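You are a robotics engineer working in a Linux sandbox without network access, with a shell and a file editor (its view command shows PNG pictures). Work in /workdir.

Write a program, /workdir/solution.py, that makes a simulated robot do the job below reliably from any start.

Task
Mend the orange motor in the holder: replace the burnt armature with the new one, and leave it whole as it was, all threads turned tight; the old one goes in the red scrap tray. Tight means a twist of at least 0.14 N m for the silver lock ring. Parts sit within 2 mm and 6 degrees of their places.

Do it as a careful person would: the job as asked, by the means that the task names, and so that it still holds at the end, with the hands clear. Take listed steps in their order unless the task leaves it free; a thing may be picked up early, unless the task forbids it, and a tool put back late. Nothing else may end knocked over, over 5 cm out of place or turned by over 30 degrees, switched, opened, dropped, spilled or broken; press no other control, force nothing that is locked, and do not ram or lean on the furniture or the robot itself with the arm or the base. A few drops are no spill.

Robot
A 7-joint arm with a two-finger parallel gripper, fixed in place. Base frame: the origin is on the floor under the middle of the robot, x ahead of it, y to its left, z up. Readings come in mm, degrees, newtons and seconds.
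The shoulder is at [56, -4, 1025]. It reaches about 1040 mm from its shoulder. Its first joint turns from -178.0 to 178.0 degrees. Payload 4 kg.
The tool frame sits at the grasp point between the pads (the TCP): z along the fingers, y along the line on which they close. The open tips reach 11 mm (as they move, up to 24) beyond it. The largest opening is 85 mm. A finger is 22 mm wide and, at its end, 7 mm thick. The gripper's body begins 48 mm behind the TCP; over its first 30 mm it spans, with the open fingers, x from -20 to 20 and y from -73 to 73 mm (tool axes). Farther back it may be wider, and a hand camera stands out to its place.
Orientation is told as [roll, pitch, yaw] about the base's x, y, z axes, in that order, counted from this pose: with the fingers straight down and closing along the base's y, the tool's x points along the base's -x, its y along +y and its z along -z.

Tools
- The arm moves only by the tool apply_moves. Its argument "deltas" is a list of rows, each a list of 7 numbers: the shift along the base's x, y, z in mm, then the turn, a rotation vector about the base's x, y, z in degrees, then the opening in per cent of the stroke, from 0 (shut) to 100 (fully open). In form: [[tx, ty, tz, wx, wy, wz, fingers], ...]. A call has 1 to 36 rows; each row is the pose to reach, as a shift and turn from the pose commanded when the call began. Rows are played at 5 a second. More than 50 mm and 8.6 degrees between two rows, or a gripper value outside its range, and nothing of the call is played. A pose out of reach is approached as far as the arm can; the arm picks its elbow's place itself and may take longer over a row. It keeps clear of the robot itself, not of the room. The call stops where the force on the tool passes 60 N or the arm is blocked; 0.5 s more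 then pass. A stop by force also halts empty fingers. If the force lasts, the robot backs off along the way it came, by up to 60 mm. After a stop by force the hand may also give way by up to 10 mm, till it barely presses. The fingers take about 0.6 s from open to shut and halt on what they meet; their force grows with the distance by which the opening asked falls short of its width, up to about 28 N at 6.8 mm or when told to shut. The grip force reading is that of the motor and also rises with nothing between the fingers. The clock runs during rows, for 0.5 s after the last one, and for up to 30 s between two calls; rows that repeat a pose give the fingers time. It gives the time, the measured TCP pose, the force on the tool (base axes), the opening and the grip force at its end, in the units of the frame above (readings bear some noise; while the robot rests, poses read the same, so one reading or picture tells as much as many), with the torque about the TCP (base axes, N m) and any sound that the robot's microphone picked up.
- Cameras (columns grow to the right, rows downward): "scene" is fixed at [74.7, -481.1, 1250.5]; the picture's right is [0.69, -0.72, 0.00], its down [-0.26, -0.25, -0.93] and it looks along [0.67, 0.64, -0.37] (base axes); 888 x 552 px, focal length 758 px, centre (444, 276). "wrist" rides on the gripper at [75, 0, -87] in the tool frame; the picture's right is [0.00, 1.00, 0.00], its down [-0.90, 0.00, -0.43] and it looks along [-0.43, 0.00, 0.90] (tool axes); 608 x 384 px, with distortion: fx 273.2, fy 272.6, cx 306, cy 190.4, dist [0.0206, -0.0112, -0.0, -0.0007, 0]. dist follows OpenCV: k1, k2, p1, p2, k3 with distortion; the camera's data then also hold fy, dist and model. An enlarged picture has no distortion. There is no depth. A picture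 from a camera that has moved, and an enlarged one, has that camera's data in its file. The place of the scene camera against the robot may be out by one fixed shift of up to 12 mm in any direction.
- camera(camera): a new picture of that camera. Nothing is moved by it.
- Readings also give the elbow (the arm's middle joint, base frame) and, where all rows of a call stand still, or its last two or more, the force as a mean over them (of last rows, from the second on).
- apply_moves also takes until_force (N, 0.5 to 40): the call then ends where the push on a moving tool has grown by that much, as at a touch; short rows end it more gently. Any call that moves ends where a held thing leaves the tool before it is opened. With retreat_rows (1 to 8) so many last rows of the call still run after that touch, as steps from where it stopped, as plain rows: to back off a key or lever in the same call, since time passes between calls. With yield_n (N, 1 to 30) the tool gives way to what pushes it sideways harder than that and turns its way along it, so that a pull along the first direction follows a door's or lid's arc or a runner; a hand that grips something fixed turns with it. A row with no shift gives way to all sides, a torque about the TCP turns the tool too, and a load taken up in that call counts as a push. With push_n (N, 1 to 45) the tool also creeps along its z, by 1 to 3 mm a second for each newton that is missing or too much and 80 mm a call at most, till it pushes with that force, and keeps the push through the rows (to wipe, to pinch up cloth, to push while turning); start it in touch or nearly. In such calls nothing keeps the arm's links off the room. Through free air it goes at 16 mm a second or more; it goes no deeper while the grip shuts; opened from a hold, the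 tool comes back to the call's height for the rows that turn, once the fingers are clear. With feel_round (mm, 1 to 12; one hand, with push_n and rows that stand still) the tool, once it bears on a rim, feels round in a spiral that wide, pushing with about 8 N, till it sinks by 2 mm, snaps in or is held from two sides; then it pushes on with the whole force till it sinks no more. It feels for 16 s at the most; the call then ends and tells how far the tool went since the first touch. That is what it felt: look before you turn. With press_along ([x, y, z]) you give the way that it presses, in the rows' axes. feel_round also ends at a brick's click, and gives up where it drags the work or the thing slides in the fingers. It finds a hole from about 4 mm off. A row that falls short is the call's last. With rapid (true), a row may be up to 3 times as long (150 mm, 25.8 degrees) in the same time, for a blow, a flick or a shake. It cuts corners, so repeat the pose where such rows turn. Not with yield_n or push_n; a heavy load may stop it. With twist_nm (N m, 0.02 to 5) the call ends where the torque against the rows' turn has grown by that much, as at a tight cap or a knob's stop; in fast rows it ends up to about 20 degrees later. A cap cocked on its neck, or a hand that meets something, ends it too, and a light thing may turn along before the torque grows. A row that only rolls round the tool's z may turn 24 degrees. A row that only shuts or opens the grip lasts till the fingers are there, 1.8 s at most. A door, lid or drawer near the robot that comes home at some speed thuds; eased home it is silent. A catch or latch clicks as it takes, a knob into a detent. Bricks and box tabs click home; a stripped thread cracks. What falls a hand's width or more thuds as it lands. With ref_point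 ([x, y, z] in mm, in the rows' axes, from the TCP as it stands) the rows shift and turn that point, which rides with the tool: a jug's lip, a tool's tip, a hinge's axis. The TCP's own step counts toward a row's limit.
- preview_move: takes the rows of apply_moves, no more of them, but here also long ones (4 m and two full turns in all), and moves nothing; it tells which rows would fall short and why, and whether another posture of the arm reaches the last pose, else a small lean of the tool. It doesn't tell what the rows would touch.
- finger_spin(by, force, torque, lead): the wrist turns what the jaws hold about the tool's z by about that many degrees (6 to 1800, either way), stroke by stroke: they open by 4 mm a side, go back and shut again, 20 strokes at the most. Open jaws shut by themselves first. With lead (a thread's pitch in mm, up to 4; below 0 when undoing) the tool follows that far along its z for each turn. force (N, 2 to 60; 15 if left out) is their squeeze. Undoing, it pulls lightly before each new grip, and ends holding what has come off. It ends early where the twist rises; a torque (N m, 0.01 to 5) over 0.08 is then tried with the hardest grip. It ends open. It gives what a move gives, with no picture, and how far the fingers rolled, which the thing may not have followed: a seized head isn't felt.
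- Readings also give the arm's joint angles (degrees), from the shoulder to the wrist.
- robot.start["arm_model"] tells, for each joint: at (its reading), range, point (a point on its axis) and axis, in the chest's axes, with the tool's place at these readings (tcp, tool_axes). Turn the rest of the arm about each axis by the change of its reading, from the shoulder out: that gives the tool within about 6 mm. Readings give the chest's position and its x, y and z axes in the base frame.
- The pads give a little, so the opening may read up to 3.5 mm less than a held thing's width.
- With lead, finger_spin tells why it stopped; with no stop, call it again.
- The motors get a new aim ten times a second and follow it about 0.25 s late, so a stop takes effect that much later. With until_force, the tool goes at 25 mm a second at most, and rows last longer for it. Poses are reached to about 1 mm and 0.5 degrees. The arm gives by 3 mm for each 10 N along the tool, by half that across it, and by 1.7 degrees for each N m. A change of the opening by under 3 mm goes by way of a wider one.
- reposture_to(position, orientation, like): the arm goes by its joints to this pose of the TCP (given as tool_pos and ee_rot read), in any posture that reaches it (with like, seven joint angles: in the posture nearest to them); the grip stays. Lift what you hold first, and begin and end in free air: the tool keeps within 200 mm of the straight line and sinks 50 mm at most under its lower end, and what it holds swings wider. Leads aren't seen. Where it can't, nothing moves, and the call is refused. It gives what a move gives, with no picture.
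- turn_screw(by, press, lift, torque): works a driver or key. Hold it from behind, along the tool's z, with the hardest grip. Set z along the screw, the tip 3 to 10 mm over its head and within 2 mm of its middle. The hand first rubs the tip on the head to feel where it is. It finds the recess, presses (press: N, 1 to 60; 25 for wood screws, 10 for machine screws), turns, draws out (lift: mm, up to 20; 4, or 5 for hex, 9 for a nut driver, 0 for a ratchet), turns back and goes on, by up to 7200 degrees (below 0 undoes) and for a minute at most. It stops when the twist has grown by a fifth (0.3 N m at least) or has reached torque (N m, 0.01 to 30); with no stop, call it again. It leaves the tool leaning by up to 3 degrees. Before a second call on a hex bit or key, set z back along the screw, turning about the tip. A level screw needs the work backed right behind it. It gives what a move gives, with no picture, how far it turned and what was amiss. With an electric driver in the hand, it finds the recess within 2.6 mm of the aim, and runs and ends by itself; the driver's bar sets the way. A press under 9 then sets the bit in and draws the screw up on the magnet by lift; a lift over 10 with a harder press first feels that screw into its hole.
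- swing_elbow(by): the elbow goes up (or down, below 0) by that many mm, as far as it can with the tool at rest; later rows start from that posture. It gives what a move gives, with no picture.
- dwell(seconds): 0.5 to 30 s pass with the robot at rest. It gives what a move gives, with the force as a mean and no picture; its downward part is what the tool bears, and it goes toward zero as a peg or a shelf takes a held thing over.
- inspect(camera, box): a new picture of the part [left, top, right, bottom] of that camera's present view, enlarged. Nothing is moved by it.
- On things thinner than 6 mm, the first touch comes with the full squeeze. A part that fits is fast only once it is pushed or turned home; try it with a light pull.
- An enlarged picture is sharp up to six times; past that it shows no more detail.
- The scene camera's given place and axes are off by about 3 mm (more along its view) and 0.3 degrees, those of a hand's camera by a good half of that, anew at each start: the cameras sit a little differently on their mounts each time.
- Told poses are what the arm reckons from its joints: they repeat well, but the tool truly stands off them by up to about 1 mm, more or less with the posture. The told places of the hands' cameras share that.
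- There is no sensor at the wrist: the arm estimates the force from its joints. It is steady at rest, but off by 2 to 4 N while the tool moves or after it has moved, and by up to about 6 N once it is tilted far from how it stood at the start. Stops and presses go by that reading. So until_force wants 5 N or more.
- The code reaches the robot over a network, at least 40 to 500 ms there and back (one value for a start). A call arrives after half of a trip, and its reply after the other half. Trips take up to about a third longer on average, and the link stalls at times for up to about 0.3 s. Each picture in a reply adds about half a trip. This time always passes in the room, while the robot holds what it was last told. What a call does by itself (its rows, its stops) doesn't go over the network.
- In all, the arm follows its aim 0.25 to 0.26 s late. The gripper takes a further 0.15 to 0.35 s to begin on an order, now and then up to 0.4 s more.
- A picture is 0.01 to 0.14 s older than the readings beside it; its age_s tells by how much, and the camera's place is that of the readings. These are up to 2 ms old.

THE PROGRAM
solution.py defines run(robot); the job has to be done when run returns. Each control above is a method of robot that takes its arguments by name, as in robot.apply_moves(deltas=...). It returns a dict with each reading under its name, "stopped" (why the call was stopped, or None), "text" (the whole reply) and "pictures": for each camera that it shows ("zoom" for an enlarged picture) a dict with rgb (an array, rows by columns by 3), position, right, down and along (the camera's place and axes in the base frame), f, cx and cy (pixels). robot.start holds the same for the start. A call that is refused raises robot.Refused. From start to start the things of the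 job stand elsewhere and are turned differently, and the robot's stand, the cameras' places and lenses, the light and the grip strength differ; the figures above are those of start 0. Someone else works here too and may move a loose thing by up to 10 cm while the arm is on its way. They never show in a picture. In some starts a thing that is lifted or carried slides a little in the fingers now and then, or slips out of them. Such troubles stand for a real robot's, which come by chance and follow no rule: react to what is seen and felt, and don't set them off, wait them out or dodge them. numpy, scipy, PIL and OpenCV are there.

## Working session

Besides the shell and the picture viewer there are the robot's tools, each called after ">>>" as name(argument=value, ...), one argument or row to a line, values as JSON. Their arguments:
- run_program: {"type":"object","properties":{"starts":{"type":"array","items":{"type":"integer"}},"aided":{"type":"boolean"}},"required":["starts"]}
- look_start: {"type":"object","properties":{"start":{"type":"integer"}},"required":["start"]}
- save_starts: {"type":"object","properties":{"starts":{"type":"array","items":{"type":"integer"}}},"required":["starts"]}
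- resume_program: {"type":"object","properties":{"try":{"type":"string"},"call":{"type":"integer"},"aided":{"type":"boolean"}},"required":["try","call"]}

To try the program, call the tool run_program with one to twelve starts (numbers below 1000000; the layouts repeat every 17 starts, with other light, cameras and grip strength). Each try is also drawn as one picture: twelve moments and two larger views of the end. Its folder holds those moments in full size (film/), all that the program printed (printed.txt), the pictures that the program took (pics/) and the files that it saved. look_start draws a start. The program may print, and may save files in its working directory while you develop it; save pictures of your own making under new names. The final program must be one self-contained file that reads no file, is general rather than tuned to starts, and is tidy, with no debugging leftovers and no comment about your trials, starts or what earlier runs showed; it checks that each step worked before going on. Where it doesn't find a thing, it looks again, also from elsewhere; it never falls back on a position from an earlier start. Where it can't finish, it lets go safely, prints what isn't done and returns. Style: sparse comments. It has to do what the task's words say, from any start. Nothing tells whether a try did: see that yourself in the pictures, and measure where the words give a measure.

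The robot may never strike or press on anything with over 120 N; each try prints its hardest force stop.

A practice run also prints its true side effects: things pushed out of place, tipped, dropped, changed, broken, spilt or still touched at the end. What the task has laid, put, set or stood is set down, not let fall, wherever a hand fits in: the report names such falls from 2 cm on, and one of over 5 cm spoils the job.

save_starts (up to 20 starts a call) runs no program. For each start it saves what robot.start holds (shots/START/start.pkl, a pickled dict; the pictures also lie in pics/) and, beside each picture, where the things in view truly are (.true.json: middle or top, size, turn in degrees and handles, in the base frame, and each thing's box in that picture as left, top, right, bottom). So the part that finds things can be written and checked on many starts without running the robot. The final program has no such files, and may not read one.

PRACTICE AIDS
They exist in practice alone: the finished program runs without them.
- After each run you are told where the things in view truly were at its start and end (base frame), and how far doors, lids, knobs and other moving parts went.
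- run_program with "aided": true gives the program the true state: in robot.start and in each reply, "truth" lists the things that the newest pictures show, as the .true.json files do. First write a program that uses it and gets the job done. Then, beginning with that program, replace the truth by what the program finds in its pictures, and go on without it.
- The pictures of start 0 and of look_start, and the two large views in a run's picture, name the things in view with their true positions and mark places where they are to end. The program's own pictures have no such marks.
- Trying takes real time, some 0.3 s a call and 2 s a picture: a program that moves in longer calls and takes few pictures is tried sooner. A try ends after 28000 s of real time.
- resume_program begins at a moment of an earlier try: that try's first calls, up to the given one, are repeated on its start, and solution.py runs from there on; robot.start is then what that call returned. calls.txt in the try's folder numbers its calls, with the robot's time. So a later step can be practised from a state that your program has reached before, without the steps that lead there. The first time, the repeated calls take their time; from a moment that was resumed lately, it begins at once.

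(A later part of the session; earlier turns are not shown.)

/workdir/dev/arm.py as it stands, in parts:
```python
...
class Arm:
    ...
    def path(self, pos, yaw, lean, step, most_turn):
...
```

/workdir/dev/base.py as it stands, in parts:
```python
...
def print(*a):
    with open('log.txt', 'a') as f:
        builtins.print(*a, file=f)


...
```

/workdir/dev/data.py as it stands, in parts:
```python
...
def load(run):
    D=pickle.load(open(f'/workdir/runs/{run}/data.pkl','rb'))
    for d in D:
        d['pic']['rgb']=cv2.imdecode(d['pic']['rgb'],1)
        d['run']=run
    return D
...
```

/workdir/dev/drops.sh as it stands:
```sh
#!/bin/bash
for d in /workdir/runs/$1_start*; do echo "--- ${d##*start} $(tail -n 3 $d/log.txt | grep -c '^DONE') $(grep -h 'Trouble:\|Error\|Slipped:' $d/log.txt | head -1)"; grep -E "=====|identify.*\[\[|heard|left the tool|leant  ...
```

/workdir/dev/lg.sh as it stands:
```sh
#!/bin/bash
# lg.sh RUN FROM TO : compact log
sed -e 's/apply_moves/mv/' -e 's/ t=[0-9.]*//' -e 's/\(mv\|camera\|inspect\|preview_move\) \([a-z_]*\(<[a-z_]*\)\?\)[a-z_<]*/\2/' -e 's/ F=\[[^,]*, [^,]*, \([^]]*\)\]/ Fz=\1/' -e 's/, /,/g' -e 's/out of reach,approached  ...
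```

```bash
cd /workdir && dev/drops.sh 029 160 | sed -n '/--- 23/,/--- 26/p' | head -120
```

```text
--- 23 0 <run_path>.Trouble: the new armature cannot be stood up again
===== DROP end bell [remove,take_from_motor,rise,move] [-0.03,0.04,139.12]
   > identify [end bell] [[631.0,-45.38,845.99],[-0.15,0.38,0.91]]
===== DROP brush plate [remove,park,travel,move] [-53.21,-40.02,148.93]
125 travel<park<remove [brush plate] pos=[550.2,-105.1,908.6] w=30.8 !! heard: thud HELD brush plate [22.9,-20.5,143.7] tilt 0
   > identify [brush plate] [[575.92,-86.54,761.52],[-0.09,-0.02,1.0]]
===== DROP new armature [install,fit_in,travel,move] [0.73,-33.64,167.33]
174 travel<fit_in<install [new armature] pos=[630.7,-45.3,926.6] w=15.6 !! heard: thud HELD new armature [20.7,148.8,142.4] tilt 86
   > identify [new armature] [[629.69,-161.62,778.76],[0.34,-0.93,0.17]]
196 take_fallen<recover<install [new armature] pos=[650.0,-217.5,816.6] w=0.0 !! stopped in row 4: the held thing left the tool; the commanded pose is now the m
   > identify [new armature] [[627.5,-161.75,779.32],[0.39,-0.91,0.15]]
217 close_on<take_fallen<recover<install [new armature] pos=[650.0,-212.7,809.2] w=20.5 !! stopped in row 6: TOUCH
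   > identify [new armature] [[627.84,-162.02,780.54],[0.39,-0.91,0.15]]
240 take_fallen<recover<install [new armature] pos=[652.1,-216.8,817.8] w=0.0 !! stopped in row 5: the held thing left the tool; the commanded pose is now the m
   > identify [new armature] [[628.4,-161.67,780.53],[0.38,-0.91,0.16]]
263 take_fallen<recover<install [new armature] pos=[651.3,-216.8,816.2] w=0.0 !! stopped in row 4: the held thing left the tool; the commanded pose is now the m
   > identify [new armature] [[627.94,-162.09,780.15],[0.39,-0.91,0.16]]
285 close_on<take_fallen<recover<install [new armature] pos=[652.7,-216.9,812.2] w=0.0 !! stopped in row 3: the held thing left the tool; the commanded pose is 
   > identify [new armature] [[631.52,-160.95,779.53],[0.46,-0.87,0.17]]
307 close_on<take_fallen<recover<install [new armature] pos=[655.7,-205.9,809.2] w=19.4 !! stopped in row 6: TOUCH
   > identify [new armature] [[631.39,-160.99,778.23],[0.46,-0.87,0.16]]
328 close_on<take_fallen<recover<install [new armature] pos=[656.0,-205.5,808.9] w=19.8 !! stopped in row 7: TOUCH
   > identify [new armature] [[631.55,-160.69,779.77],[0.46,-0.88,0.14]]
350 close_on<take_fallen<recover<install [new armature] pos=[659.8,-214.3,807.9] w=6.8 MOVED burnt armature [614.0,-275.0,775.0] yaw 175.0 tilt 90 MOVED tray [6
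351 take_fallen<recover<install [new armature] pos=[658.9,-213.9,817.2] w=0.0 !! stopped in row 5: the held thing left the tool; the commanded pose is now the m
   > identify [new armature] [[630.46,-160.84,779.6],[0.49,-0.86,0.14]]
372 close_on<take_fallen<recover<install [new armature] pos=[657.9,-209.1,808.7] w=19.8 !! stopped in row 6: TOUCH
   > identify [new armature] [[630.64,-160.72,778.97],[0.49,-0.86,0.14]]
   > identify [new armature] [[630.68,-161.07,779.61],[0.49,-0.86,0.14]]
457 close_on<take_fallen<recover<install [new armature] pos=[653.9,-201.2,809.2] w=20.1 !! stopped in row 6: TOUCH
   > identify [new armature] [[630.87,-160.38,779.89],[0.49,-0.86,0.14]]
482 close_on<take_fallen<recover<install [new armature] pos=[654.5,-200.7,808.8] w=19.8 !! stopped in row 6: TOUCH
   > identify [new armature] [[630.88,-160.49,780.42],[0.49,-0.86,0.14]]
509 close_on<take_fallen<recover<install [new armature] pos=[661.1,-212.7,807.6] w=6.8 MOVED burnt armature [616.0,-274.0,775.0] yaw 174.0 tilt 90 MOVED tray [6
510 take_fallen<recover<install [new armature] pos=[661.2,-212.8,814.5] w=0.0 !! stopped in row 4: the held thing left the tool; the commanded pose is now the m
   > identify [new armature] [[630.3,-159.74,778.93],[0.49,-0.86,0.15]]
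551 close_on<take_fallen<recover<install [new armature] pos=[656.6,-203.4,808.5] w=19.8 !! stopped in row 6: TOUCH
   > identify [new armature] [[630.4,-159.58,779.81],[0.5,-0.86,0.14]]
594 take_fallen<recover<install [new armature] pos=[660.1,-211.9,816.4] w=0.0 !! stopped in row 5: the held thing left the tool; the commanded pose is now the m
   > identify [new armature] [[629.35,-160.8,777.83],[0.52,-0.84,0.16]]
635 close_on<take_fallen<recover<install [new armature] pos=[657.1,-204.0,809.4] w=20.1 !! stopped in row 6: TOUCH
   > identify [new armature] [[629.42,-160.54,780.09],[0.52,-0.84,0.16]]
   > identify [new armature] [[632.62,-159.22,778.73],[0.54,-0.83,0.15]]
703 close_on<take_fallen<recover<install [new armature] pos=[661.2,-201.4,807.6] w=20.1 !! stopped in row 7: TOUCH
   > identify [new armature] [[633.15,-159.35,778.73],[0.55,-0.82,0.15]]
727 close_on<take_fallen<recover<install [new armature] pos=[657.0,-195.3,805.8] w=20.5 !! stopped in row 8: TOUCH
   > identify [new armature] [[633.08,-159.39,777.54],[0.55,-0.82,0.15]]
   > identify [new armature] [[633.22,-159.28,778.26],[0.55,-0.82,0.16]]
   > identify [new armature] [[633.2,-159.29,778.68],[0.55,-0.82,0.15]]
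   > identify [new armature] [[633.1,-159.41,779.32],[0.54,-0.83,0.15]]
862 close_on<take_fallen<recover<install [new armature] pos=[667.7,-209.4,811.3] w=0.0 MOVED burnt armature [619.0,-273.0,775.0] yaw 172.0 tilt 90 MOVED tray [6
--- 24 0 <run_path>.Trouble: the brush plate cannot be stood up again
===== DROP brush plate [remove,take_from_motor,rise,move] [0.05,-0.05,129.13]
===== DROP brush plate [install,fit_in,travel,rise,move] [11.0,-110.14,137.67]
167 rise<travel<fit_in<install [brush plate] pos=[690.5,-4.7,909.6] w=30.8 !! heard: thud HELD brush plate [3.9,-22.6,144.6] tilt 0
   > identify [brush plate] [[690.89,17.69,760.87],[0.01,-0.01,1.0]]
===== DROP brush plate [install,fit_in,travel,move] [7.03,-52.45,148.83]
192 travel<fit_in<install [brush plate] pos=[682.2,88.0,909.1] w=30.8 !! heard: thud HELD brush plate [9.2,38.5,141.2] tilt 169
   > identify [brush plate] [[691.2,47.07,770.47],[0.05,0.03,-1.0]]
   > identify [brush plate] [[766.57,-13.7,769.48],[0.06,0.06,-1.0]]
238 close_on<take_fallen<recover<install [brush plate] pos=[756.9,-19.6,802.0] w=41.3 !! stopped in row 9: TOUCH
   > identify [brush plate] [[766.44,-13.53,770.14],[0.13,0.02,-0.99]]
251 close_on<take_fallen<recover<install [brush plate] pos=[760.7,-23.3,783.8] w=41.3 MOVED block [749.0,36.0,770.0] yaw -106.0 tilt 0
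   > identify [brush plate] [[636.7,238.02,773.97],[-0.33,-0.5,-0.8]]
285 close_on<take_fallen<recover<install [brush plate] pos=[629.8,228.1,860.4] w=41.3 !! stopped in row 21: TOUCH MOVED leaflet [676.0,463.0,893.0] yaw -91.0 ti
   > identify [brush plate] [[637.35,238.71,770.98],[-0.32,-0.51,-0.8]]
299 close_on<take_fallen<recover<install [brush plate] pos=[630.3,226.8,855.7] w=41.3 !! stopped in row 23: TOUCH
   > identify [brush plate] [[637.34,238.71,770.78],[-0.32,-0.51,-0.8]]
311 close_on<take_fallen<recover<install [brush plate] pos=[631.0,228.1,857.8] w=41.7 !! stopped in row 22: TOUCH
   > identify [brush plate] [[637.08,238.82,771.48],[-0.32,-0.5,-0.8]]
325 close_on<take_fallen<recover<install [brush plate] pos=[628.8,226.8,849.8] w=41.7 !! stopped in row 25: TOUCH
   > identify [brush plate] [[637.55,238.78,770.52],[-0.32,-0.51,-0.8]]
337 close_on<take_fallen<recover<install [brush plate] pos=[630.2,228.6,851.4] w=42.1 !! stopped in row 24: TOUCH
--- 25 1 
===== DROP end bell [remove,park,travel,move] [75.08,16.66,148.06]
65 travel<park<remove [end bell] pos=[720.3,24.2,908.4] w=38.0 !! heard: thud HELD end bell [-4.3,0.1,136.4] tilt 0
   > identify [end bell] [[717.06,21.45,761.09],[0.01,-0.0,1.0]]
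===== DROP spacer [remove,park,travel,move] [18.03,-29.98,147.13]
   > identify [spacer] [[738.22,-36.12,767.08],[0.7,0.72,0.02]]
   > identify [spacer] [[559.88,94.13,760.95],[-0.02,-0.02,1.0]]
===== DROP brush plate [install,fit_in,travel,move] [45.82,-75.0,149.56]
200 travel<fit_in<install [brush plate] pos=[658.0,-40.5,910.8] w=30.8 !! heard: thud HELD brush plate [-4.4,2.3,144.8] tilt 170
   > identify [brush plate] [[653.32,-44.03,769.46],[0.0,0.16,-0.99]]
   > identify [brush plate] [[737.17,-325.93,772.95],[-0.58,-0.19,-0.79]]
   > identify [brush plate] [[549.8,-51.8,759.69],[0.13,0.12,0.98]]
352 take_from_bench<install [spacer] pos=[560.0,94.8,806.3] w=28.1 MOVED leaflet [643.0,345.0,893.0] yaw -89.0 tilt 0
===== DROP spacer [install,take_from_bench,move] [-69.75,90.18,37.34]
   > identify [spacer] [[560.26,95.32,761.69],[-0.03,0.02,1.0]]
--- 26 1 
```

```bash
cd /workdir && dev/lg.sh 029_start25 343 354 220; grep -n "MOVED leaflet" runs/029_start25/log.txt | sed 's/.*MOVED leaflet/leaflet/' | cut -c1-80; dev/lg.sh 029_start25 108 130 200 | grep -E "free_spot|park|leaflet"; cat dev/t_ident.py dev/t_one.py dev/data.py
```

```text
343 fit_in<install [brush plate] pos=[629.6,3.5,895.7] rot=[0.0,0.1,-180.0] Fz=0.7 w=22.8 q=[3,42,4,72,-3,65,2] HELD brush plate [0.4,-1.5,21.7] tilt 0
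344 lower_to<fit_in [brush plate] pos=[630.1,3.8,864.9] rot=[0.0,0.1,-180.0] Fz=1.1 w=22.8 q=[3,44,4,75,-4,61,2] !! stopped in row 24: TOUCH HELD brush plate [-0.1,-1.2,21.9] tilt 0
   > lower_to [] 1.13
345 let_go<fit_in [brush plate] pos=[630.2,3.8,865.0] rot=[0.0,0.1,-180.0] Fz=0.6 w=36.8 q=[3,44,4,75,-4,61,2]
346 let_go<fit_in [brush plate] pos=[629.5,3.9,883.7] rot=[0.0,0.1,-180.0] Fz=-2.2 w=36.8 q=[3,43,4,73,-3,64,2]
347 travel<see_in_motor [brush plate] pos=[629.7,4.3,895.4] rot=[0.2,0.0,-179.2] Fz=-0.8 w=39.1 q=[3,42,4,72,-3,66,3]
348 see_in_motor<install [brush plate]
   > fit_outline ['brush plate'] [[629.95,4.68,837.4],0.63]
   > tower_heading [] 90.0
   > see_in_motor ['brush plate'] -0.38
   > choose_grasp ['spacer'] [116.03,0]
349 rise<travel [spacer] pos=[629.5,4.3,915.5] rot=[0.2,0.0,-179.2] Fz=-1.1 w=39.1 q=[3,41,4,71,-3,68,2]
350 travel<take_from_bench [spacer] pos=[559.5,94.2,915.5] rot=[-0.1,0.0,116.1] Fz=-0.9 w=28.1 q=[23,34,20,86,-13,62,-64]
351 see_on_bench<take_from_bench [spacer]
   > fit_outline ['spacer'] [[560.03,94.73,760.37],0.75]
352 take_from_bench<install [spacer] pos=[560.0,94.8,806.3] rot=[-0.1,0.0,116.1] Fz=0.7 w=28.1 q=[21,43,17,92,-16,47,-61] MOVED leaflet [643.0,345.0,893.0] yaw -89.0 tilt 0
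353 see_on_bench<take_from_bench [spacer]
   > fit_outline ['spacer'] [[560.03,94.65,760.37],0.75]
354 take_from_bench<install [spacer] pos=[560.0,94.8,802.4] rot=[-0.2,0.0,116.1] Fz=0.8 w=28.1 q=[21,43,17,93,-16,46,-61]
leaflet [631.0, 336.0, 893.0] yaw -91.0 tilt 0
leaflet [643.0, 345.0, 893.0] yaw -89.0 tilt 0
   > free_spot [] [[559.8,94.45],240.84,62.0]
113 travel<park [spacer] pos=[553.5,82.8,910.5] rot=[0.1,30.2,-119.1] Fz=-0.7 w=12.0 q=[-20,29,-18,106,-32,38,91] HELD spacer [-7.8,-0.3,20.4] tilt 60
114 swing_elbow travel<park<recover<remove [spacer] pos=[553.5,82.8,910.5] rot=[0.1,30.2,-119.1] Fz=-0.6 w=12.0 q=[-20,29,-18,106,-32,38,91] !! OOR: row 1 HELD spacer [-7.8,-0.3,20.4] tilt 60
115 travel<park [spacer] pos=[553.4,82.1,911.3] rot=[-0.4,62.1,-119.3] Fz=-2.1 w=12.0 q=[-54,51,-46,116,-63,32,142] HELD spacer [-7.9,-0.0,22.1] tilt 28
116 swing_elbow travel<park<recover<remove [spacer] pos=[553.3,82.3,911.5] rot=[-0.3,62.1,-119.2] Fz=-1.3 w=12.0 q=[-35,42,-16,116,-78,52,152] !! OOR: row 1 HELD spacer [-8.3,-0.7,21.7] tilt 28
117 spot_is_bare<park [spacer]
118 see_held<park [spacer]
119 park<recover [spacer] pos=[553.2,82.1,798.3] rot=[-0.4,62.1,-119.3] Fz=-0.8 w=12.0 q=[-35,59,-16,115,-86,49,171] HELD spacer [-8.5,-0.2,21.0] tilt 28
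120 lower_to<park [spacer] pos=[553.2,82.2,783.5] rot=[-0.3,62.1,-119.2] Fz=0.5 w=12.0 q=[-35,61,-16,114,-87,49,173] !! stopped in row 14: TOUCH HELD spacer [-8.3,-0.7,21.8] tilt 28
121 let_go<park [spacer] pos=[553.2,82.2,783.4] rot=[-0.3,62.1,-119.2] Fz=-0.3 w=26.0 q=[-35,61,-16,114,-87,49,173] MOVED spacer [560.0,95.0,764.0] yaw -26.0 tilt 0
122 let_go<park [spacer] pos=[553.5,81.8,802.1] rot=[-0.3,62.1,-119.2] Fz=-2.2 w=26.0 q=[-35,58,-16,115,-86,49,170]
import sys; sys.path.insert(0,'/workdir/dev')
from data import *
from multiprocessing import Pool
g=src('head','arm','view','fit','parts','edges','fallen','bench','calib','job'); globals().update(g)
PARTS={p.name:p for p in (RING,BELL,SPACER,PLATE,NEW,BURNT)}
cases=[]
for run,ns in [('023_start120',(0,)),('024_start120',(0,1,3)),('021_start120',(-1,))]:
    D=[d for d in load(run) if d['where'].startswith('examine')]
    P=list(zip(D[::2],D[1::2]))
    cases+=[(P[k],'spacer') for k in ns]
S=[d for d in load('019_start120') if d['where']=='']
cases+=[(S[k:k+2],S[k]['part']) for k in range(0,len(S)-1,2)]
def work(i):
    d,name=cases[i]; part=PARTS[name]; V=[View(x['pic'],x['mount'],x['gains']) for x in d]
    h,w=V[0].rgb.shape[:2]
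    near=V[0].on_level(np.array([w/2,h/2]),d[0]['bench']+10); near[2]=d[0]['bench']
    foot,axis,m=fit_fallen(V,part,near,20)
    t=min(d[1]['truth'].items(),key=lambda kv:gap(kv[1]['centre'],near))
    return i,(t[0] if gap(t[1]['centre'],near)<25 else '-'),part.name,round(m/part.clear,2),np.round(own_colour(V[0],part,foot,axis),2),round(axis[2],2),t[1].get('tilt')
cv2.setNumThreads(1)
with Pool() as p:
    for r in p.map(work,range(len(cases))): print(*r)
import sys,time; sys.path.insert(0,'/workdir/dev')
from data import *
g=src('head','arm','view','fit','parts','edges','fallen','bench','calib','job'); globals().update(g)
PARTS={p.name:p for p in (RING,BELL,SPACER,PLATE,NEW,BURNT)}
run,a,b,name,level=sys.argv[1],int(sys.argv[2]),int(sys.argv[3]),sys.argv[4],float(sys.argv[5])
d=[x for x in load(run) if x['n'] in (a,b)]; part=PARTS[name]
V=[View(x['pic'],x['mount'],x['gains']) for x in d]
h,w=V[0].rgb.shape[:2]
near=V[0].on_level(np.array([w/2,h/2]),d[0]['bench']+10); near[2]=d[0]['bench']
if level: near=at(d[0]['motor'],d[0]['bench']+level)
t=time.time(); foot,axis,m=fit_fallen(V,part,near,20,level>0)
print('mid',(foot+axis*part.height/2).round(1),'tilt',np.degrees(np.arccos(axis[2])).round(),'head',bearing(axis).round(),'share',round(m/part.clear,2),[np.round(own_colour(v,part,foot,axis),2) for v in V],d[1]['truth'].get(name),round(time.time()-t))
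ims=[]
for v in V:
    im=v.rgb.copy()
    for p in v.project(outline(part,foot,Rot.align_vectors([axis],[UP])[0].as_matrix(),v.eye)[0]): cv2.circle(im,tuple(int(x) for x in p),2,(255,255,0),-1)
    ims.append(im)
sheet(ims,2,600)
import pickle, sys, numpy as np, cv2
sys.path.insert(0,'/workdir')
def src(*names):
    g={}
    exec(''.join(open(f'/workdir/dev/{n}.py').read() for n in names), g)
    return g
def load(run):
    D=pickle.load(open(f'/workdir/runs/{run}/data.pkl','rb'))
    for d in D:
        d['pic']['rgb']=cv2.imdecode(d['pic']['rgb'],1)
        d['run']=run
    return D
def sheet(ims, cols, width, labels=None, out='/workdir/v.png'):
    t=[]
    for i,im in enumerate(ims):
        im=np.clip(im,0,255).astype(np.uint8)
        h=int(im.shape[0]*width/im.shape[1])
        im=cv2.resize(im,(width,h),interpolation=cv2.INTER_AREA if width<im.shape[1] else cv2.INTER_CUBIC).copy()
        if labels: cv2.putText(im,str(labels[i]),(3,14),cv2.FONT_HERSHEY_SIMPLEX,0.45,(255,255,0),1,cv2.LINE_AA)
        t.append(im)
    H=max(i.shape[0] for i in t)
    t=[np.pad(i,((0,H-i.shape[0]+2),(0,2),(0,0))) for i in t]
    while len(t)%cols: t.append(np.zeros_like(t[0]))
    cv2.imwrite(out,np.vstack([np.hstack(t[k:k+cols]) for k in range(0,len(t),cols)])[...,::-1])
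```

```bash
cd /workdir && dev/lg.sh 029_start23 172 197 210 | grep -v "^   > fit_outline"; python3 - <<'E'
import sys; sys.path.insert(0,'dev')
from data import *
D=load('029_start23')
print([(d['n'],d['where'][:8]) for d in D if 180<d['n']<200])
for d in D:
    if 180<d['n']<200 and d['where'].startswith('examine'): print(d['n'],d['truth']['new armature'],d['truth']['tray']['centre'])
E
```

```text
172 take_from_bench<install [new armature] pos=[632.1,-146.2,859.2] rot=[0.1,0.1,166.1] Fz=-1.6 w=7.6 q=[6,52,43,71,-35,70,23] HELD new armature [-1.2,0.0,36.2] tilt 1
173 rise<travel [new armature] pos=[631.6,-146.1,926.9] rot=[0.1,0.0,166.1] Fz=-0.9 w=7.6 q=[6,48,45,65,-33,79,21] HELD new armature [-0.8,-1.0,35.9] tilt 1
===== DROP new armature ['install','fit_in','travel','move'] [0.73,-33.64,167.33]
174 travel<fit_in [new armature] pos=[630.7,-45.3,926.6] rot=[-0.1,0.2,175.8] Fz=-0.3 w=15.6 q=[17,46,44,70,-31,76,21] !! heard: thud HELD new armature [20.7,148.8,142.4] tilt 86
175 travel<see_in_motor [new armature] pos=[630.2,-45.3,915.1] rot=[0.2,-0.3,175.8] Fz=1.2 w=23.6 q=[17,46,43,70,-31,75,21]
176 see_in_motor<install [new armature]
177 travel<see_in_motor [new armature] pos=[610.3,-43.8,914.3] rot=[-0.2,0.2,176.2] Fz=1.1 w=23.6 q=[18,44,43,76,-30,72,23]
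178 see_in_motor<install [new armature]
   > see_in_motor ['new armature'] None
179 travel<overlook [new armature] pos=[501.7,-16.7,1052.0] rot=[0.1,25.0,176.1] Fz=0.1 w=85.1 q=[52,2,56,110,-2,44,1]
180 overlook<survey [new armature]
181 travel<overlook [new armature] pos=[492.6,-145.7,1051.8] rot=[0.2,25.0,176.1] Fz=-0.5 w=85.1 q=[34,8,66,107,-24,49,39]
182 overlook<survey [new armature]
   > clues ['new armature'] [[630.33,-45.3,801.47],[647.83,-204.3,759.47],[647.33,-212.3,759.47],[615.83,-286.8,759.47],[617.33,-283.8,759.47]]
183 travel<hover_by [new armature] pos=[590.6,-42.4,914.4] rot=[0.0,11.9,175.8] Fz=0.3 w=40.7 q=[28,37,53,96,-40,54,34]
184 examine<search [new armature]
185 examine<search [new armature] pos=[593.1,2.6,914.7] rot=[0.1,11.9,175.8] Fz=0.1 w=40.3 q=[34,38,54,95,-40,54,28]
186 examine<search [new armature]
   > fit_fallen ['new armature'] [[630.83,-36.46,813.27],[0.08,-0.14,0.99],0.36]
   > identify ['new armature'] None
187 travel<hover_by [new armature] pos=[609.9,-191.7,914.9] rot=[0.1,12.1,161.4] Fz=0.1 w=40.7 q=[11,43,54,85,-43,60,33]
188 examine<search [new armature]
189 examine<search [new armature] pos=[624.2,-149.2,914.8] rot=[0.1,12.1,161.4] Fz=0.3 w=40.3 q=[16,44,54,85,-42,60,27]
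190 examine<search [new armature]
   > fit_fallen ['new armature'] [[629.69,-161.62,778.76],[0.34,-0.93,0.17],0.38]
   > identify ['new armature'] [[629.69,-161.62,778.76],[0.34,-0.93,0.17]]
   > best_reachable [] [[650.26,-217.72,807.22],110.14,0]
192 travel<take_fallen [new armature] pos=[650.2,-217.4,914.3] rot=[-0.2,0.1,110.2] Fz=0.1 w=19.8 q=[1,58,61,55,-48,88,-25]
193 close_on<take_fallen [new armature] pos=[650.4,-217.4,815.6] rot=[-0.1,0.0,110.2] Fz=2.2 w=19.8 q=[2,65,58,62,-52,77,-22]
194 close_on<take_fallen [new armature] pos=[650.8,-217.6,807.8] rot=[-0.1,0.0,110.2] Fz=3.6 w=19.8 q=[2,65,58,62,-52,76,-22]
195 close_on<take_fallen [new armature] pos=[650.5,-217.8,808.3] rot=[-0.1,0.0,110.2] Fz=3.9 w=6.8 q=[2,65,58,62,-52,76,-22]
196 take_fallen<recover [new armature] pos=[650.0,-217.5,816.6] rot=[-0.1,0.0,110.2] Fz=1.5 w=0.0 q=[2,64,58,62,-52,77,-22] !! stopped in row 4: the held thing left the tool; the commanded pose is now the measu
197 rise<travel [new armature] pos=[650.4,-217.3,915.2] rot=[-0.1,0.0,110.2] Fz=-1.1 w=0.0 q=[1,58,60,54,-48,88,-26]
[(182, 'overlook'), (184, 'examine<'), (186, 'examine<'), (188, 'examine<'), (190, 'examine<'), (199, 'see_in_m')]
184 {'name': 'new armature', 'centre': [641.0, -195.0, 784.0], 'size': [23.0, 23.0, 73.0], 'yaw': -147.0, 'tilt': 86, 'foot_top_z': [767.0, 801.0]} [610.0, -281.0, 772.0]
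186 {'name': 'new armature', 'centre': [641.0, -195.0, 784.0], 'size': [23.0, 23.0, 73.0], 'yaw': -147.0, 'tilt': 86, 'foot_top_z': [767.0, 801.0]} [610.0, -281.0, 772.0]
188 {'name': 'new armature', 'centre': [641.0, -195.0, 784.0], 'size': [23.0, 23.0, 73.0], 'yaw': -147.0, 'tilt': 86, 'foot_top_z': [767.0, 801.0]} [610.0, -281.0, 772.0]
190 {'name': 'new armature', 'centre': [641.0, -195.0, 784.0], 'size': [23.0, 23.0, 73.0], 'yaw': -147.0, 'tilt': 86, 'foot_top_z': [767.0, 801.0]} [610.0, -281.0, 772.0]
```

```bash
cd /workdir && python3 dev/t_one.py 029_start23 188 190 "new armature" 0
```

```text
mid [ 641.  -195.9  785.2] tilt 81.0 head -67.0 share 0.97 [array([0.19, 0.  ]), array([0.19, 0.  ])] {'name': 'new armature', 'centre': [641.0, -195.0, 784.0], 'size': [23.0, 23.0, 73.0], 'yaw': -147.0, 'tilt': 86, 'foot_top_z': [767.0, 801.0]} 16
```

View /workdir/v.png

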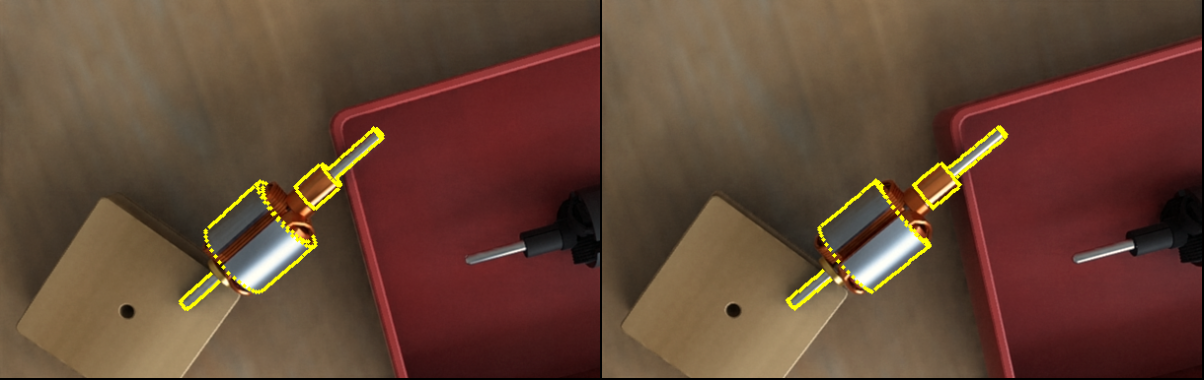

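```bash
cd /workdir && dev/lg.sh 029_start24 203 262 230 | grep -v "examine\|overlook\|fit_fallen\|clues\|swing" | sed -e 's/ q=\[[^]]*\]//' -e 's/brush plate/pl/g' ; echo; dev/lg.sh 029_start25 210 300 230 | grep -v "examine\|overlook\|fit_fallen\|clues\|swing\|hover" | sed -e 's/ q=\[[^]]*\]//' -e 's/brush plate/pl/g'
```

```text
   > identify ['pl'] [[691.2,47.07,770.47],[0.05,0.03,-1.0]]
   > best_reachable [] [[690.73,53.95,786.64],274.6,-12]
207 travel<take_fallen [pl] pos=[690.9,53.9,915.8] rot=[0.2,-11.9,-85.4] Fz=-1.8 w=41.7
208 close_on<take_fallen [pl] pos=[691.1,54.0,816.4] rot=[0.1,-11.9,-85.4] Fz=0.4 w=41.7
209 close_on<take_fallen [pl] pos=[690.5,54.4,786.6] rot=[0.2,-11.9,-85.4] Fz=0.4 w=41.7
210 close_on<take_fallen [pl] pos=[690.6,54.4,786.7] rot=[0.2,-11.9,-85.4] Fz=0.3 w=29.2
211 take_fallen<recover [pl] pos=[689.9,54.2,816.4] rot=[0.1,-11.9,-85.4] Fz=-0.3 w=29.2 HELD pl [-2.7,0.5,22.4] tilt 180
   > best_reachable [] None
   > best_reachable [] [[746.24,-35.65,787.92],219.95,55.8]
   > free_spot [] [[759.31,-24.7],219.95,55.8]
213 rise<travel [pl] pos=[690.8,54.3,904.8] rot=[0.2,-11.9,-85.4] Fz=-1.7 w=29.2 HELD pl [-2.6,-0.5,22.8] tilt 180
214 travel<park [pl] pos=[745.8,-36.3,905.5] rot=[-0.2,30.0,-140.0] Fz=-0.9 w=29.2 HELD pl [-2.0,-0.1,22.5] tilt 138
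216 travel<park [pl] pos=[746.3,-35.7,905.4] rot=[0.0,55.7,-139.9] Fz=-0.1 w=29.2 HELD pl [-2.5,-0.0,21.8] tilt 112
218 spot_is_bare<park [pl]
   > spot_is_bare [] True
219 see_held<park [pl]
   > fit_held pl shift [-0.36,-0.19,-0.53] pitch -2.22 match 0.98
220 park<recover [pl] pos=[747.1,-35.0,803.7] rot=[0.0,55.7,-139.9] Fz=0.4 w=29.2 HELD pl [-2.6,-0.1,22.3] tilt 112
221 lower_to<park [pl] pos=[747.4,-35.1,787.1] rot=[0.2,56.1,-139.6] Fz=5.6 w=29.2 HELD pl [-2.7,0.3,23.0] tilt 112
   > lower_to [] -0.93
222 roll_over<park [pl] pos=[747.3,-35.2,787.2] rot=[0.2,56.1,-139.6] Fz=-0.3 w=28.1 HELD pl [-2.8,-4.1,35.6] tilt 180
223 roll_over<park [pl] pos=[738.2,-42.3,782.6] rot=[0.2,56.2,-140.0] Fz=6.1 w=28.1 HELD pl [8.6,-3.4,44.4] tilt 180
224 let_go<park [pl] pos=[738.0,-42.6,782.6] rot=[0.0,56.5,-140.1] Fz=-0.3 w=42.1
225 let_go<park [pl] pos=[735.4,-44.4,796.7] rot=[-0.1,56.0,-140.2] Fz=0.1 w=42.1
226 rise<travel [pl] pos=[735.8,-44.6,915.6] rot=[0.0,55.9,-140.2] Fz=-0.2 w=42.1
227 travel<hover_by [pl] pos=[736.2,-44.3,915.3] rot=[-0.2,30.0,-140.1] Fz=-1.0 w=42.1
228 travel<hover_by [pl] pos=[719.6,-23.4,915.3] rot=[0.2,11.8,178.2] Fz=-0.1 w=40.2
   > identify ['pl'] [[766.57,-13.7,769.48],[0.06,0.06,-1.0]]
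   > best_reachable [] [[756.34,-19.38,782.89],209.22,55]
233 travel<take_fallen [pl] pos=[756.2,-18.9,915.5] rot=[0.3,30.0,-150.7] Fz=-1.0 w=41.3
235 travel<take_fallen [pl] pos=[756.7,-19.5,915.6] rot=[0.1,54.9,-150.7] Fz=0.7 w=41.3
237 close_on<take_fallen [pl] pos=[756.6,-19.0,817.7] rot=[0.1,54.9,-150.7] Fz=1.2 w=41.3
238 close_on<take_fallen [pl] pos=[756.9,-19.6,802.0] rot=[-0.1,54.9,-150.8] Fz=0.8 w=41.3 !! stopped in row 9: TOUCH
239 rise<travel [pl] pos=[756.3,-19.4,915.0] rot=[0.2,54.8,-150.7] Fz=-1.7 w=41.3
240 travel<hover_by [pl] pos=[756.0,-19.3,915.0] rot=[0.0,30.1,-150.7] Fz=-0.6 w=41.3
241 travel<hover_by [pl] pos=[726.6,-13.3,915.5] rot=[0.0,12.1,179.5] Fz=0.5 w=40.2
   > identify ['pl'] [[766.44,-13.53,770.14],[0.13,0.02,-0.99]]
   > best_reachable [] [[760.74,-23.42,783.97],239.23,55]
246 travel<take_fallen [pl] pos=[760.2,-23.7,915.3] rot=[0.1,30.0,-120.8] Fz=-0.4 w=41.3
248 travel<take_fallen [pl] pos=[760.5,-23.4,915.4] rot=[0.0,55.2,-120.7] Fz=0.7 w=41.3
250 close_on<take_fallen [pl] pos=[761.2,-23.4,816.6] rot=[0.1,55.2,-120.7] Fz=1.0 w=41.3
251 close_on<take_fallen [pl] pos=[760.7,-23.3,783.8] rot=[-0.1,55.2,-120.8] Fz=0.8 w=41.3 MOVED block [749.0,36.0,770.0] yaw -106.0 tilt 0
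252 close_on<take_fallen [pl] pos=[760.7,-23.2,783.8] rot=[-0.1,55.2,-120.8] Fz=-0.1 w=29.2
253 take_fallen<recover [pl] pos=[760.7,-23.9,813.6] rot=[-0.1,55.1,-120.7] Fz=-0.9 w=29.2 HELD pl [-8.1,-0.1,21.0] tilt 180
   > best_reachable [] None
254 best_reachable<free_spot [pl] would fall short: row 8,9,10,11,12,13,14 (row 8: joint 4 at its end (1 is at the shoulder); short by 6.0 mm and 7.0 degrees; another posture of the arm reaches the last pose)
255 best_reachable<free_spot [pl] would fall short: row 8,9,10,11,12,13,14 (row 8: joint 4 at its end (1 is at the shoulder); short by 6.0 mm and 7.0 degrees; another posture of the arm reaches the last pose)
256 best_reachable<free_spot [pl] would fall short: row 9,10,11,12 (row 9: joint 4 at its end (1 is at the shoulder); short by 8.0 mm and 10.0 degrees; another posture of the arm reaches the last pose)
   > best_reachable [] [[617.6,198.62,783.87],54.95,-43.75]
   > free_spot [] [[629.31,215.3],54.95,-43.75]
258 rise<travel [pl] pos=[760.7,-23.2,910.8] rot=[0.0,55.1,-120.7] Fz=-0.4 w=29.2 HELD pl [-8.6,0.2,20.6] tilt 180
259 travel<park [pl] pos=[760.7,-23.9,910.1] rot=[-0.1,30.0,-120.8] Fz=0.1 w=29.2 HELD pl [-7.9,0.5,21.0] tilt 155
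260 travel<park [pl] pos=[662.2,129.4,909.9] rot=[0.1,-7.2,112.8] Fz=-0.4 w=29.2 HELD pl [-7.9,0.1,21.1] tilt 118
261 travel<park [pl] pos=[617.8,198.0,910.1] rot=[0.2,-23.9,55.1] Fz=0.7 w=29.2 HELD pl [-8.0,-0.2,21.2] tilt 101

   > identify ['pl'] [[653.32,-44.03,769.46],[0.0,0.16,-0.99]]
   > best_reachable [] [[651.11,-39.29,784.18],296.17,0]
215 travel<take_fallen [pl] pos=[651.1,-38.9,915.0] rot=[-0.1,0.0,-63.8] Fz=-0.2 w=42.1
216 close_on<take_fallen [pl] pos=[651.3,-39.3,817.2] rot=[-0.1,0.0,-63.8] Fz=0.2 w=42.1
217 close_on<take_fallen [pl] pos=[651.5,-39.5,784.1] rot=[0.0,0.0,-63.8] Fz=1.0 w=42.1
218 close_on<take_fallen [pl] pos=[651.9,-41.6,786.3] rot=[0.2,-0.4,-63.9] Fz=3.7 w=29.7
219 take_fallen<recover [pl] pos=[651.1,-39.3,814.6] rot=[0.1,-0.2,-63.9] Fz=-2.3 w=29.7 HELD pl [-1.4,1.4,20.6] tilt 174
   > best_reachable [] [[706.93,-348.8,785.41],225.84,62.0]
   > free_spot [] [[719.8,-335.55],225.84,62.0]
221 rise<travel [pl] pos=[650.7,-38.8,905.3] rot=[0.1,-0.2,-63.9] Fz=-1.6 w=29.7 HELD pl [-2.0,1.5,20.3] tilt 174
222 travel<park [pl] pos=[706.4,-349.1,905.3] rot=[-0.1,30.0,-134.1] Fz=-1.7 w=29.7 HELD pl [-1.3,-0.2,21.6] tilt 144
224 travel<park [pl] pos=[707.1,-348.4,904.9] rot=[0.1,62.0,-134.1] Fz=-1.4 w=29.7 HELD pl [-1.8,-0.1,22.0] tilt 112
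226 spot_is_bare<park [pl]
   > spot_is_bare [] True
227 see_held<park [pl]
   > fit_held pl shift [0.02,-0.48,-2.95] pitch -0.94 match 0.9
228 park<recover [pl] pos=[709.1,-347.2,800.4] rot=[0.2,62.0,-134.1] Fz=-0.5 w=29.7 HELD pl [-2.6,-0.7,21.5] tilt 112
229 lower_to<park [pl] pos=[709.4,-347.1,785.0] rot=[0.2,62.0,-134.0] Fz=1.1 w=29.7 !! stopped in row 15: TOUCH HELD pl [-2.1,-0.1,21.7] tilt 112
   > lower_to [] 0.6
230 roll_over<park [pl] pos=[709.3,-347.1,784.8] rot=[0.2,62.0,-134.1] Fz=-0.1 w=28.1 HELD pl [-1.1,3.6,38.0] tilt 144
231 roll_over<park [pl] pos=[699.5,-356.9,780.8] rot=[0.2,62.1,-134.1] Fz=0.7 w=28.1 HELD pl [8.9,3.8,48.4] tilt 144
232 let_go<park [pl] pos=[699.1,-357.1,780.2] rot=[0.1,62.1,-134.2] Fz=-0.7 w=42.1
233 let_go<park [pl] pos=[699.1,-357.5,799.0] rot=[0.2,62.1,-134.1] Fz=-2.4 w=42.1
234 rise<travel [pl] pos=[699.2,-357.1,915.3] rot=[0.2,62.0,-134.1] Fz=-2.9 w=42.1
   > identify ['pl'] [[737.17,-325.93,772.95],[-0.58,-0.19,-0.79]]
240 best_reachable<take_fallen [pl] would fall short: row 3,4,5,6,7 (row 3: joint 4 at its end (1 is at the shoulder); short by 3.0 mm and 3.0 degrees; another posture of the arm reaches the last pose)
241 best_reachable<take_fallen [pl] would fall short: row 3,4,5,6,7,8 (row 3: joint 4 at its end (1 is at the shoulder); short by 4.0 mm and 7.0 degrees; another posture of the arm reaches the last pose)
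   > best_reachable [] [[726.86,-329.33,788.96],198.23,24]
243 travel<take_fallen [pl] pos=[726.6,-329.6,915.3] rot=[0.0,23.9,-161.7] Fz=0.3 w=42.1
244 close_on<take_fallen [pl] pos=[727.2,-329.0,818.0] rot=[-0.1,23.9,-161.7] Fz=1.5 w=42.1
245 close_on<take_fallen [pl] pos=[726.6,-329.4,788.7] rot=[0.0,23.9,-161.7] Fz=0.7 w=42.1
246 close_on<take_fallen [pl] pos=[726.8,-329.7,788.7] rot=[0.1,23.9,-161.7] Fz=0.6 w=29.7
247 take_fallen<recover [pl] pos=[726.7,-329.4,818.6] rot=[0.1,23.9,-161.7] Fz=-0.8 w=29.7 HELD pl [-0.3,-1.6,23.5] tilt 144
   > best_reachable [] None
   > best_reachable [] [[546.05,-50.42,790.59],75.84,-43.75]
   > free_spot [] [[549.8,-35.55],75.84,-43.75]
249 rise<travel [pl] pos=[726.2,-329.1,913.9] rot=[0.1,23.9,-161.7] Fz=-1.7 w=29.7 HELD pl [-1.2,-0.5,23.4] tilt 144
250 travel<park [pl] pos=[553.7,-62.3,913.6] rot=[0.0,-22.2,81.4] Fz=-1.2 w=29.7 HELD pl [-2.7,0.4,23.4] tilt 98
251 travel<park [pl] pos=[546.0,-50.3,913.5] rot=[-0.1,-24.3,76.0] Fz=-0.8 w=29.7 HELD pl [-2.2,-0.1,23.5] tilt 96
253 travel<park [pl] pos=[546.2,-50.8,913.9] rot=[-0.3,-43.6,76.2] Fz=-2.1 w=29.7 HELD pl [-3.1,-0.3,23.5] tilt 76
255 spot_is_bare<park [pl]
   > spot_is_bare [] True
256 see_held<park [pl]
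   > fit_held pl shift [0.24,0.05,1.08] pitch 0.65 match 1.06
257 park<recover [pl] pos=[545.8,-51.5,806.7] rot=[-0.3,-43.5,76.2] Fz=-0.5 w=29.7 HELD pl [-2.2,0.2,23.8] tilt 76
258 lower_to<park [pl] pos=[545.8,-51.4,790.9] rot=[0.1,-43.9,75.9] Fz=-0.2 w=29.7 !! stopped in row 14: TOUCH HELD pl [-2.6,0.1,23.1] tilt 76
   > lower_to [] 0.41
259 roll_over<park [pl] pos=[545.8,-51.4,790.9] rot=[0.1,-43.9,75.9] Fz=-1.0 w=28.1 HELD pl [16.4,-2.8,20.1] tilt 0
260 roll_over<park [pl] pos=[545.2,-56.5,786.9] rot=[0.1,-44.0,76.0] Fz=0.9 w=28.1 HELD pl [10.9,-1.4,19.9] tilt 1
261 let_go<park [pl] pos=[545.2,-56.8,786.5] rot=[0.0,-44.0,76.0] Fz=-1.8 w=42.1 MOVED pl [550.0,-51.0,765.0] yaw -7.0 tilt 0
262 let_go<park [pl] pos=[544.7,-57.0,804.8] rot=[0.0,-44.0,76.0] Fz=-2.7 w=42.1
263 rise<travel [pl] pos=[544.6,-56.9,916.0] rot=[-0.1,-43.9,76.1] Fz=-2.9 w=42.1
   > identify ['pl'] [[549.8,-51.8,759.69],[0.13,0.12,0.98]]
269 see_on_bench<recover [pl]
   > fit_outline ['pl'] [[549.87,-51.57,760.37],0.74]
   > tower_heading [] 172.0
   > choose_grasp ['pl'] [-98.0,0]
270 travel<take_from_bench [pl] pos=[550.2,-51.3,915.7] rot=[0.0,0.2,-98.0] Fz=-0.5 w=38.4
271 see_on_bench<take_from_bench [pl]
   > fit_outline ['pl'] [[550.17,-51.05,760.37],0.77]
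   > tower_heading [] 172.0
272 take_from_bench<install [pl] pos=[550.0,-50.9,808.1] rot=[0.0,0.2,-98.0] Fz=0.1 w=38.4
273 see_on_bench<take_from_bench [pl]
   > fit_outline ['pl'] [[549.87,-50.97,760.37],0.75]
   > tower_heading [] 172.0
274 take_from_bench<install [pl] pos=[549.9,-51.1,804.2] rot=[0.0,0.2,-98.0] Fz=0.7 w=38.4
275 close_on<take_from_bench [pl] pos=[550.3,-51.1,788.0] rot=[0.0,0.2,-98.0] Fz=0.1 w=38.4
276 close_on<take_from_bench [pl] pos=[550.3,-51.2,788.1] rot=[0.0,0.2,-98.0] Fz=0.2 w=23.2
277 take_from_bench<install [pl] pos=[550.2,-51.0,808.1] rot=[0.1,0.3,-98.0] Fz=-2.0 w=23.2 HELD pl [-0.1,-0.2,23.1] tilt 0
278 rise<travel [pl] pos=[549.5,-50.9,909.7] rot=[-0.3,-0.1,-98.1] Fz=-0.8 w=23.2 HELD pl [0.0,0.6,22.7] tilt 0
279 travel<fit_in [pl] pos=[630.0,4.8,909.9] rot=[-0.2,0.0,-179.9] Fz=-1.6 w=23.2 HELD pl [-1.0,-1.1,22.9] tilt 0
280 see_held<fit_in [pl]
   > fit_held pl shift [0.1,-0.62,1.48] pitch 1.08 match 0.98
281 fit_in<install [pl] pos=[629.6,4.4,895.6] rot=[-0.2,0.0,-179.9] Fz=0.8 w=23.2 HELD pl [-0.6,-1.5,23.6] tilt 0
282 lower_to<fit_in [pl] pos=[630.6,3.7,865.6] rot=[-0.2,0.1,-179.9] Fz=0.9 w=23.2 !! stopped in row 24: TOUCH HELD pl [-0.6,-1.2,22.6] tilt 0
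   > lower_to [] 2.12
283 see_held<fit_in [pl]
   > fit_held pl shift [-0.19,-0.1,1.02] pitch -1.82 match 0.63
284 fit_in<install [pl] pos=[630.0,4.0,868.3] rot=[-0.1,0.0,-179.8] Fz=-1.1 w=23.2 HELD pl [-1.0,-1.0,23.3] tilt 0
285 fit_in<install [pl] pos=[630.0,3.9,868.2] rot=[-0.2,0.0,-179.9] Fz=-0.8 w=23.2 HELD pl [-1.0,-1.0,23.2] tilt 0
286 lower_to<fit_in [pl] pos=[630.5,3.7,865.7] rot=[-0.1,0.3,-179.9] Fz=0.7 w=23.2 !! stopped in row 6: TOUCH HELD pl [-0.6,-1.3,22.7] tilt 0
   > lower_to [] 3.26
287 see_held<fit_in [pl]
   > fit_held pl shift [-0.06,0.11,0.35] pitch -1.56 match 0.65
288 fit_in<install [pl] pos=[629.5,4.5,868.8] rot=[-0.1,0.3,-179.9] Fz=-0.2 w=23.2 HELD pl [-0.6,-1.5,22.8] tilt 0
289 fit_in<install [pl] pos=[629.1,3.5,868.6] rot=[-0.1,0.4,-179.9] Fz=0.4 w=23.2 HELD pl [-1.3,-1.5,22.6] tilt 0
290 lower_to<fit_in [pl] pos=[628.9,3.7,867.9] rot=[-0.1,0.3,-179.9] Fz=0.8 w=23.2 !! stopped in row 5: TOUCH HELD pl [-1.0,-1.3,22.9] tilt 0
   > lower_to [] 5.81
291 see_held<fit_in [pl]
   > fit_held pl shift [0.06,0.07,-2.07] pitch -3.67 match 0.54
292 fit_in<install [pl] pos=[629.0,3.5,871.4] rot=[-0.1,0.3,-179.9] Fz=-0.5 w=23.2 HELD pl [-1.1,-1.5,23.4] tilt 0
293 fit_in<install [pl] pos=[630.0,4.3,871.2] rot=[-0.1,0.3,-179.9] Fz=-0.3 w=23.2 HELD pl [-1.1,-1.7,23.2] tilt 1
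294 lower_to<fit_in [pl] pos=[630.6,3.9,865.7] rot=[-0.1,0.3,-179.9] Fz=0.3 w=23.2 !! stopped in row 8: TOUCH HELD pl [-0.7,-1.1,22.7] tilt 0
   > lower_to [] 3.61
295 see_held<fit_in [pl]
   > fit_held pl shift [0.2,0.04,-0.78] pitch -3.42 match 0.63
296 fit_in<install [pl] pos=[630.7,3.8,868.8] rot=[-0.1,0.3,-179.9] Fz=-1.8 w=23.2 HELD pl [-0.8,-1.2,22.8] tilt 0
297 fit_in<install [pl] pos=[628.6,3.8,867.9] rot=[0.1,3.7,-179.9] Fz=0.2 w=23.2 HELD pl [-1.1,-1.2,22.9] tilt 3
298 lower_to<fit_in [pl] pos=[628.8,3.6,866.3] rot=[0.1,3.6,-179.9] Fz=0.9 w=23.2 !! stopped in row 5: TOUCH HELD pl [-1.3,-1.4,23.3] tilt 3
   > lower_to [] 3.49
299 see_held<fit_in [pl]
   > fit_held pl shift [0.05,-0.02,-0.35] pitch -0.46 match 0.58
300 fit_in<install [pl] pos=[627.9,3.0,869.0] rot=[0.1,3.5,-179.9] Fz=-0.7 w=23.2 HELD pl [-1.3,-1.0,23.0] tilt 3
```

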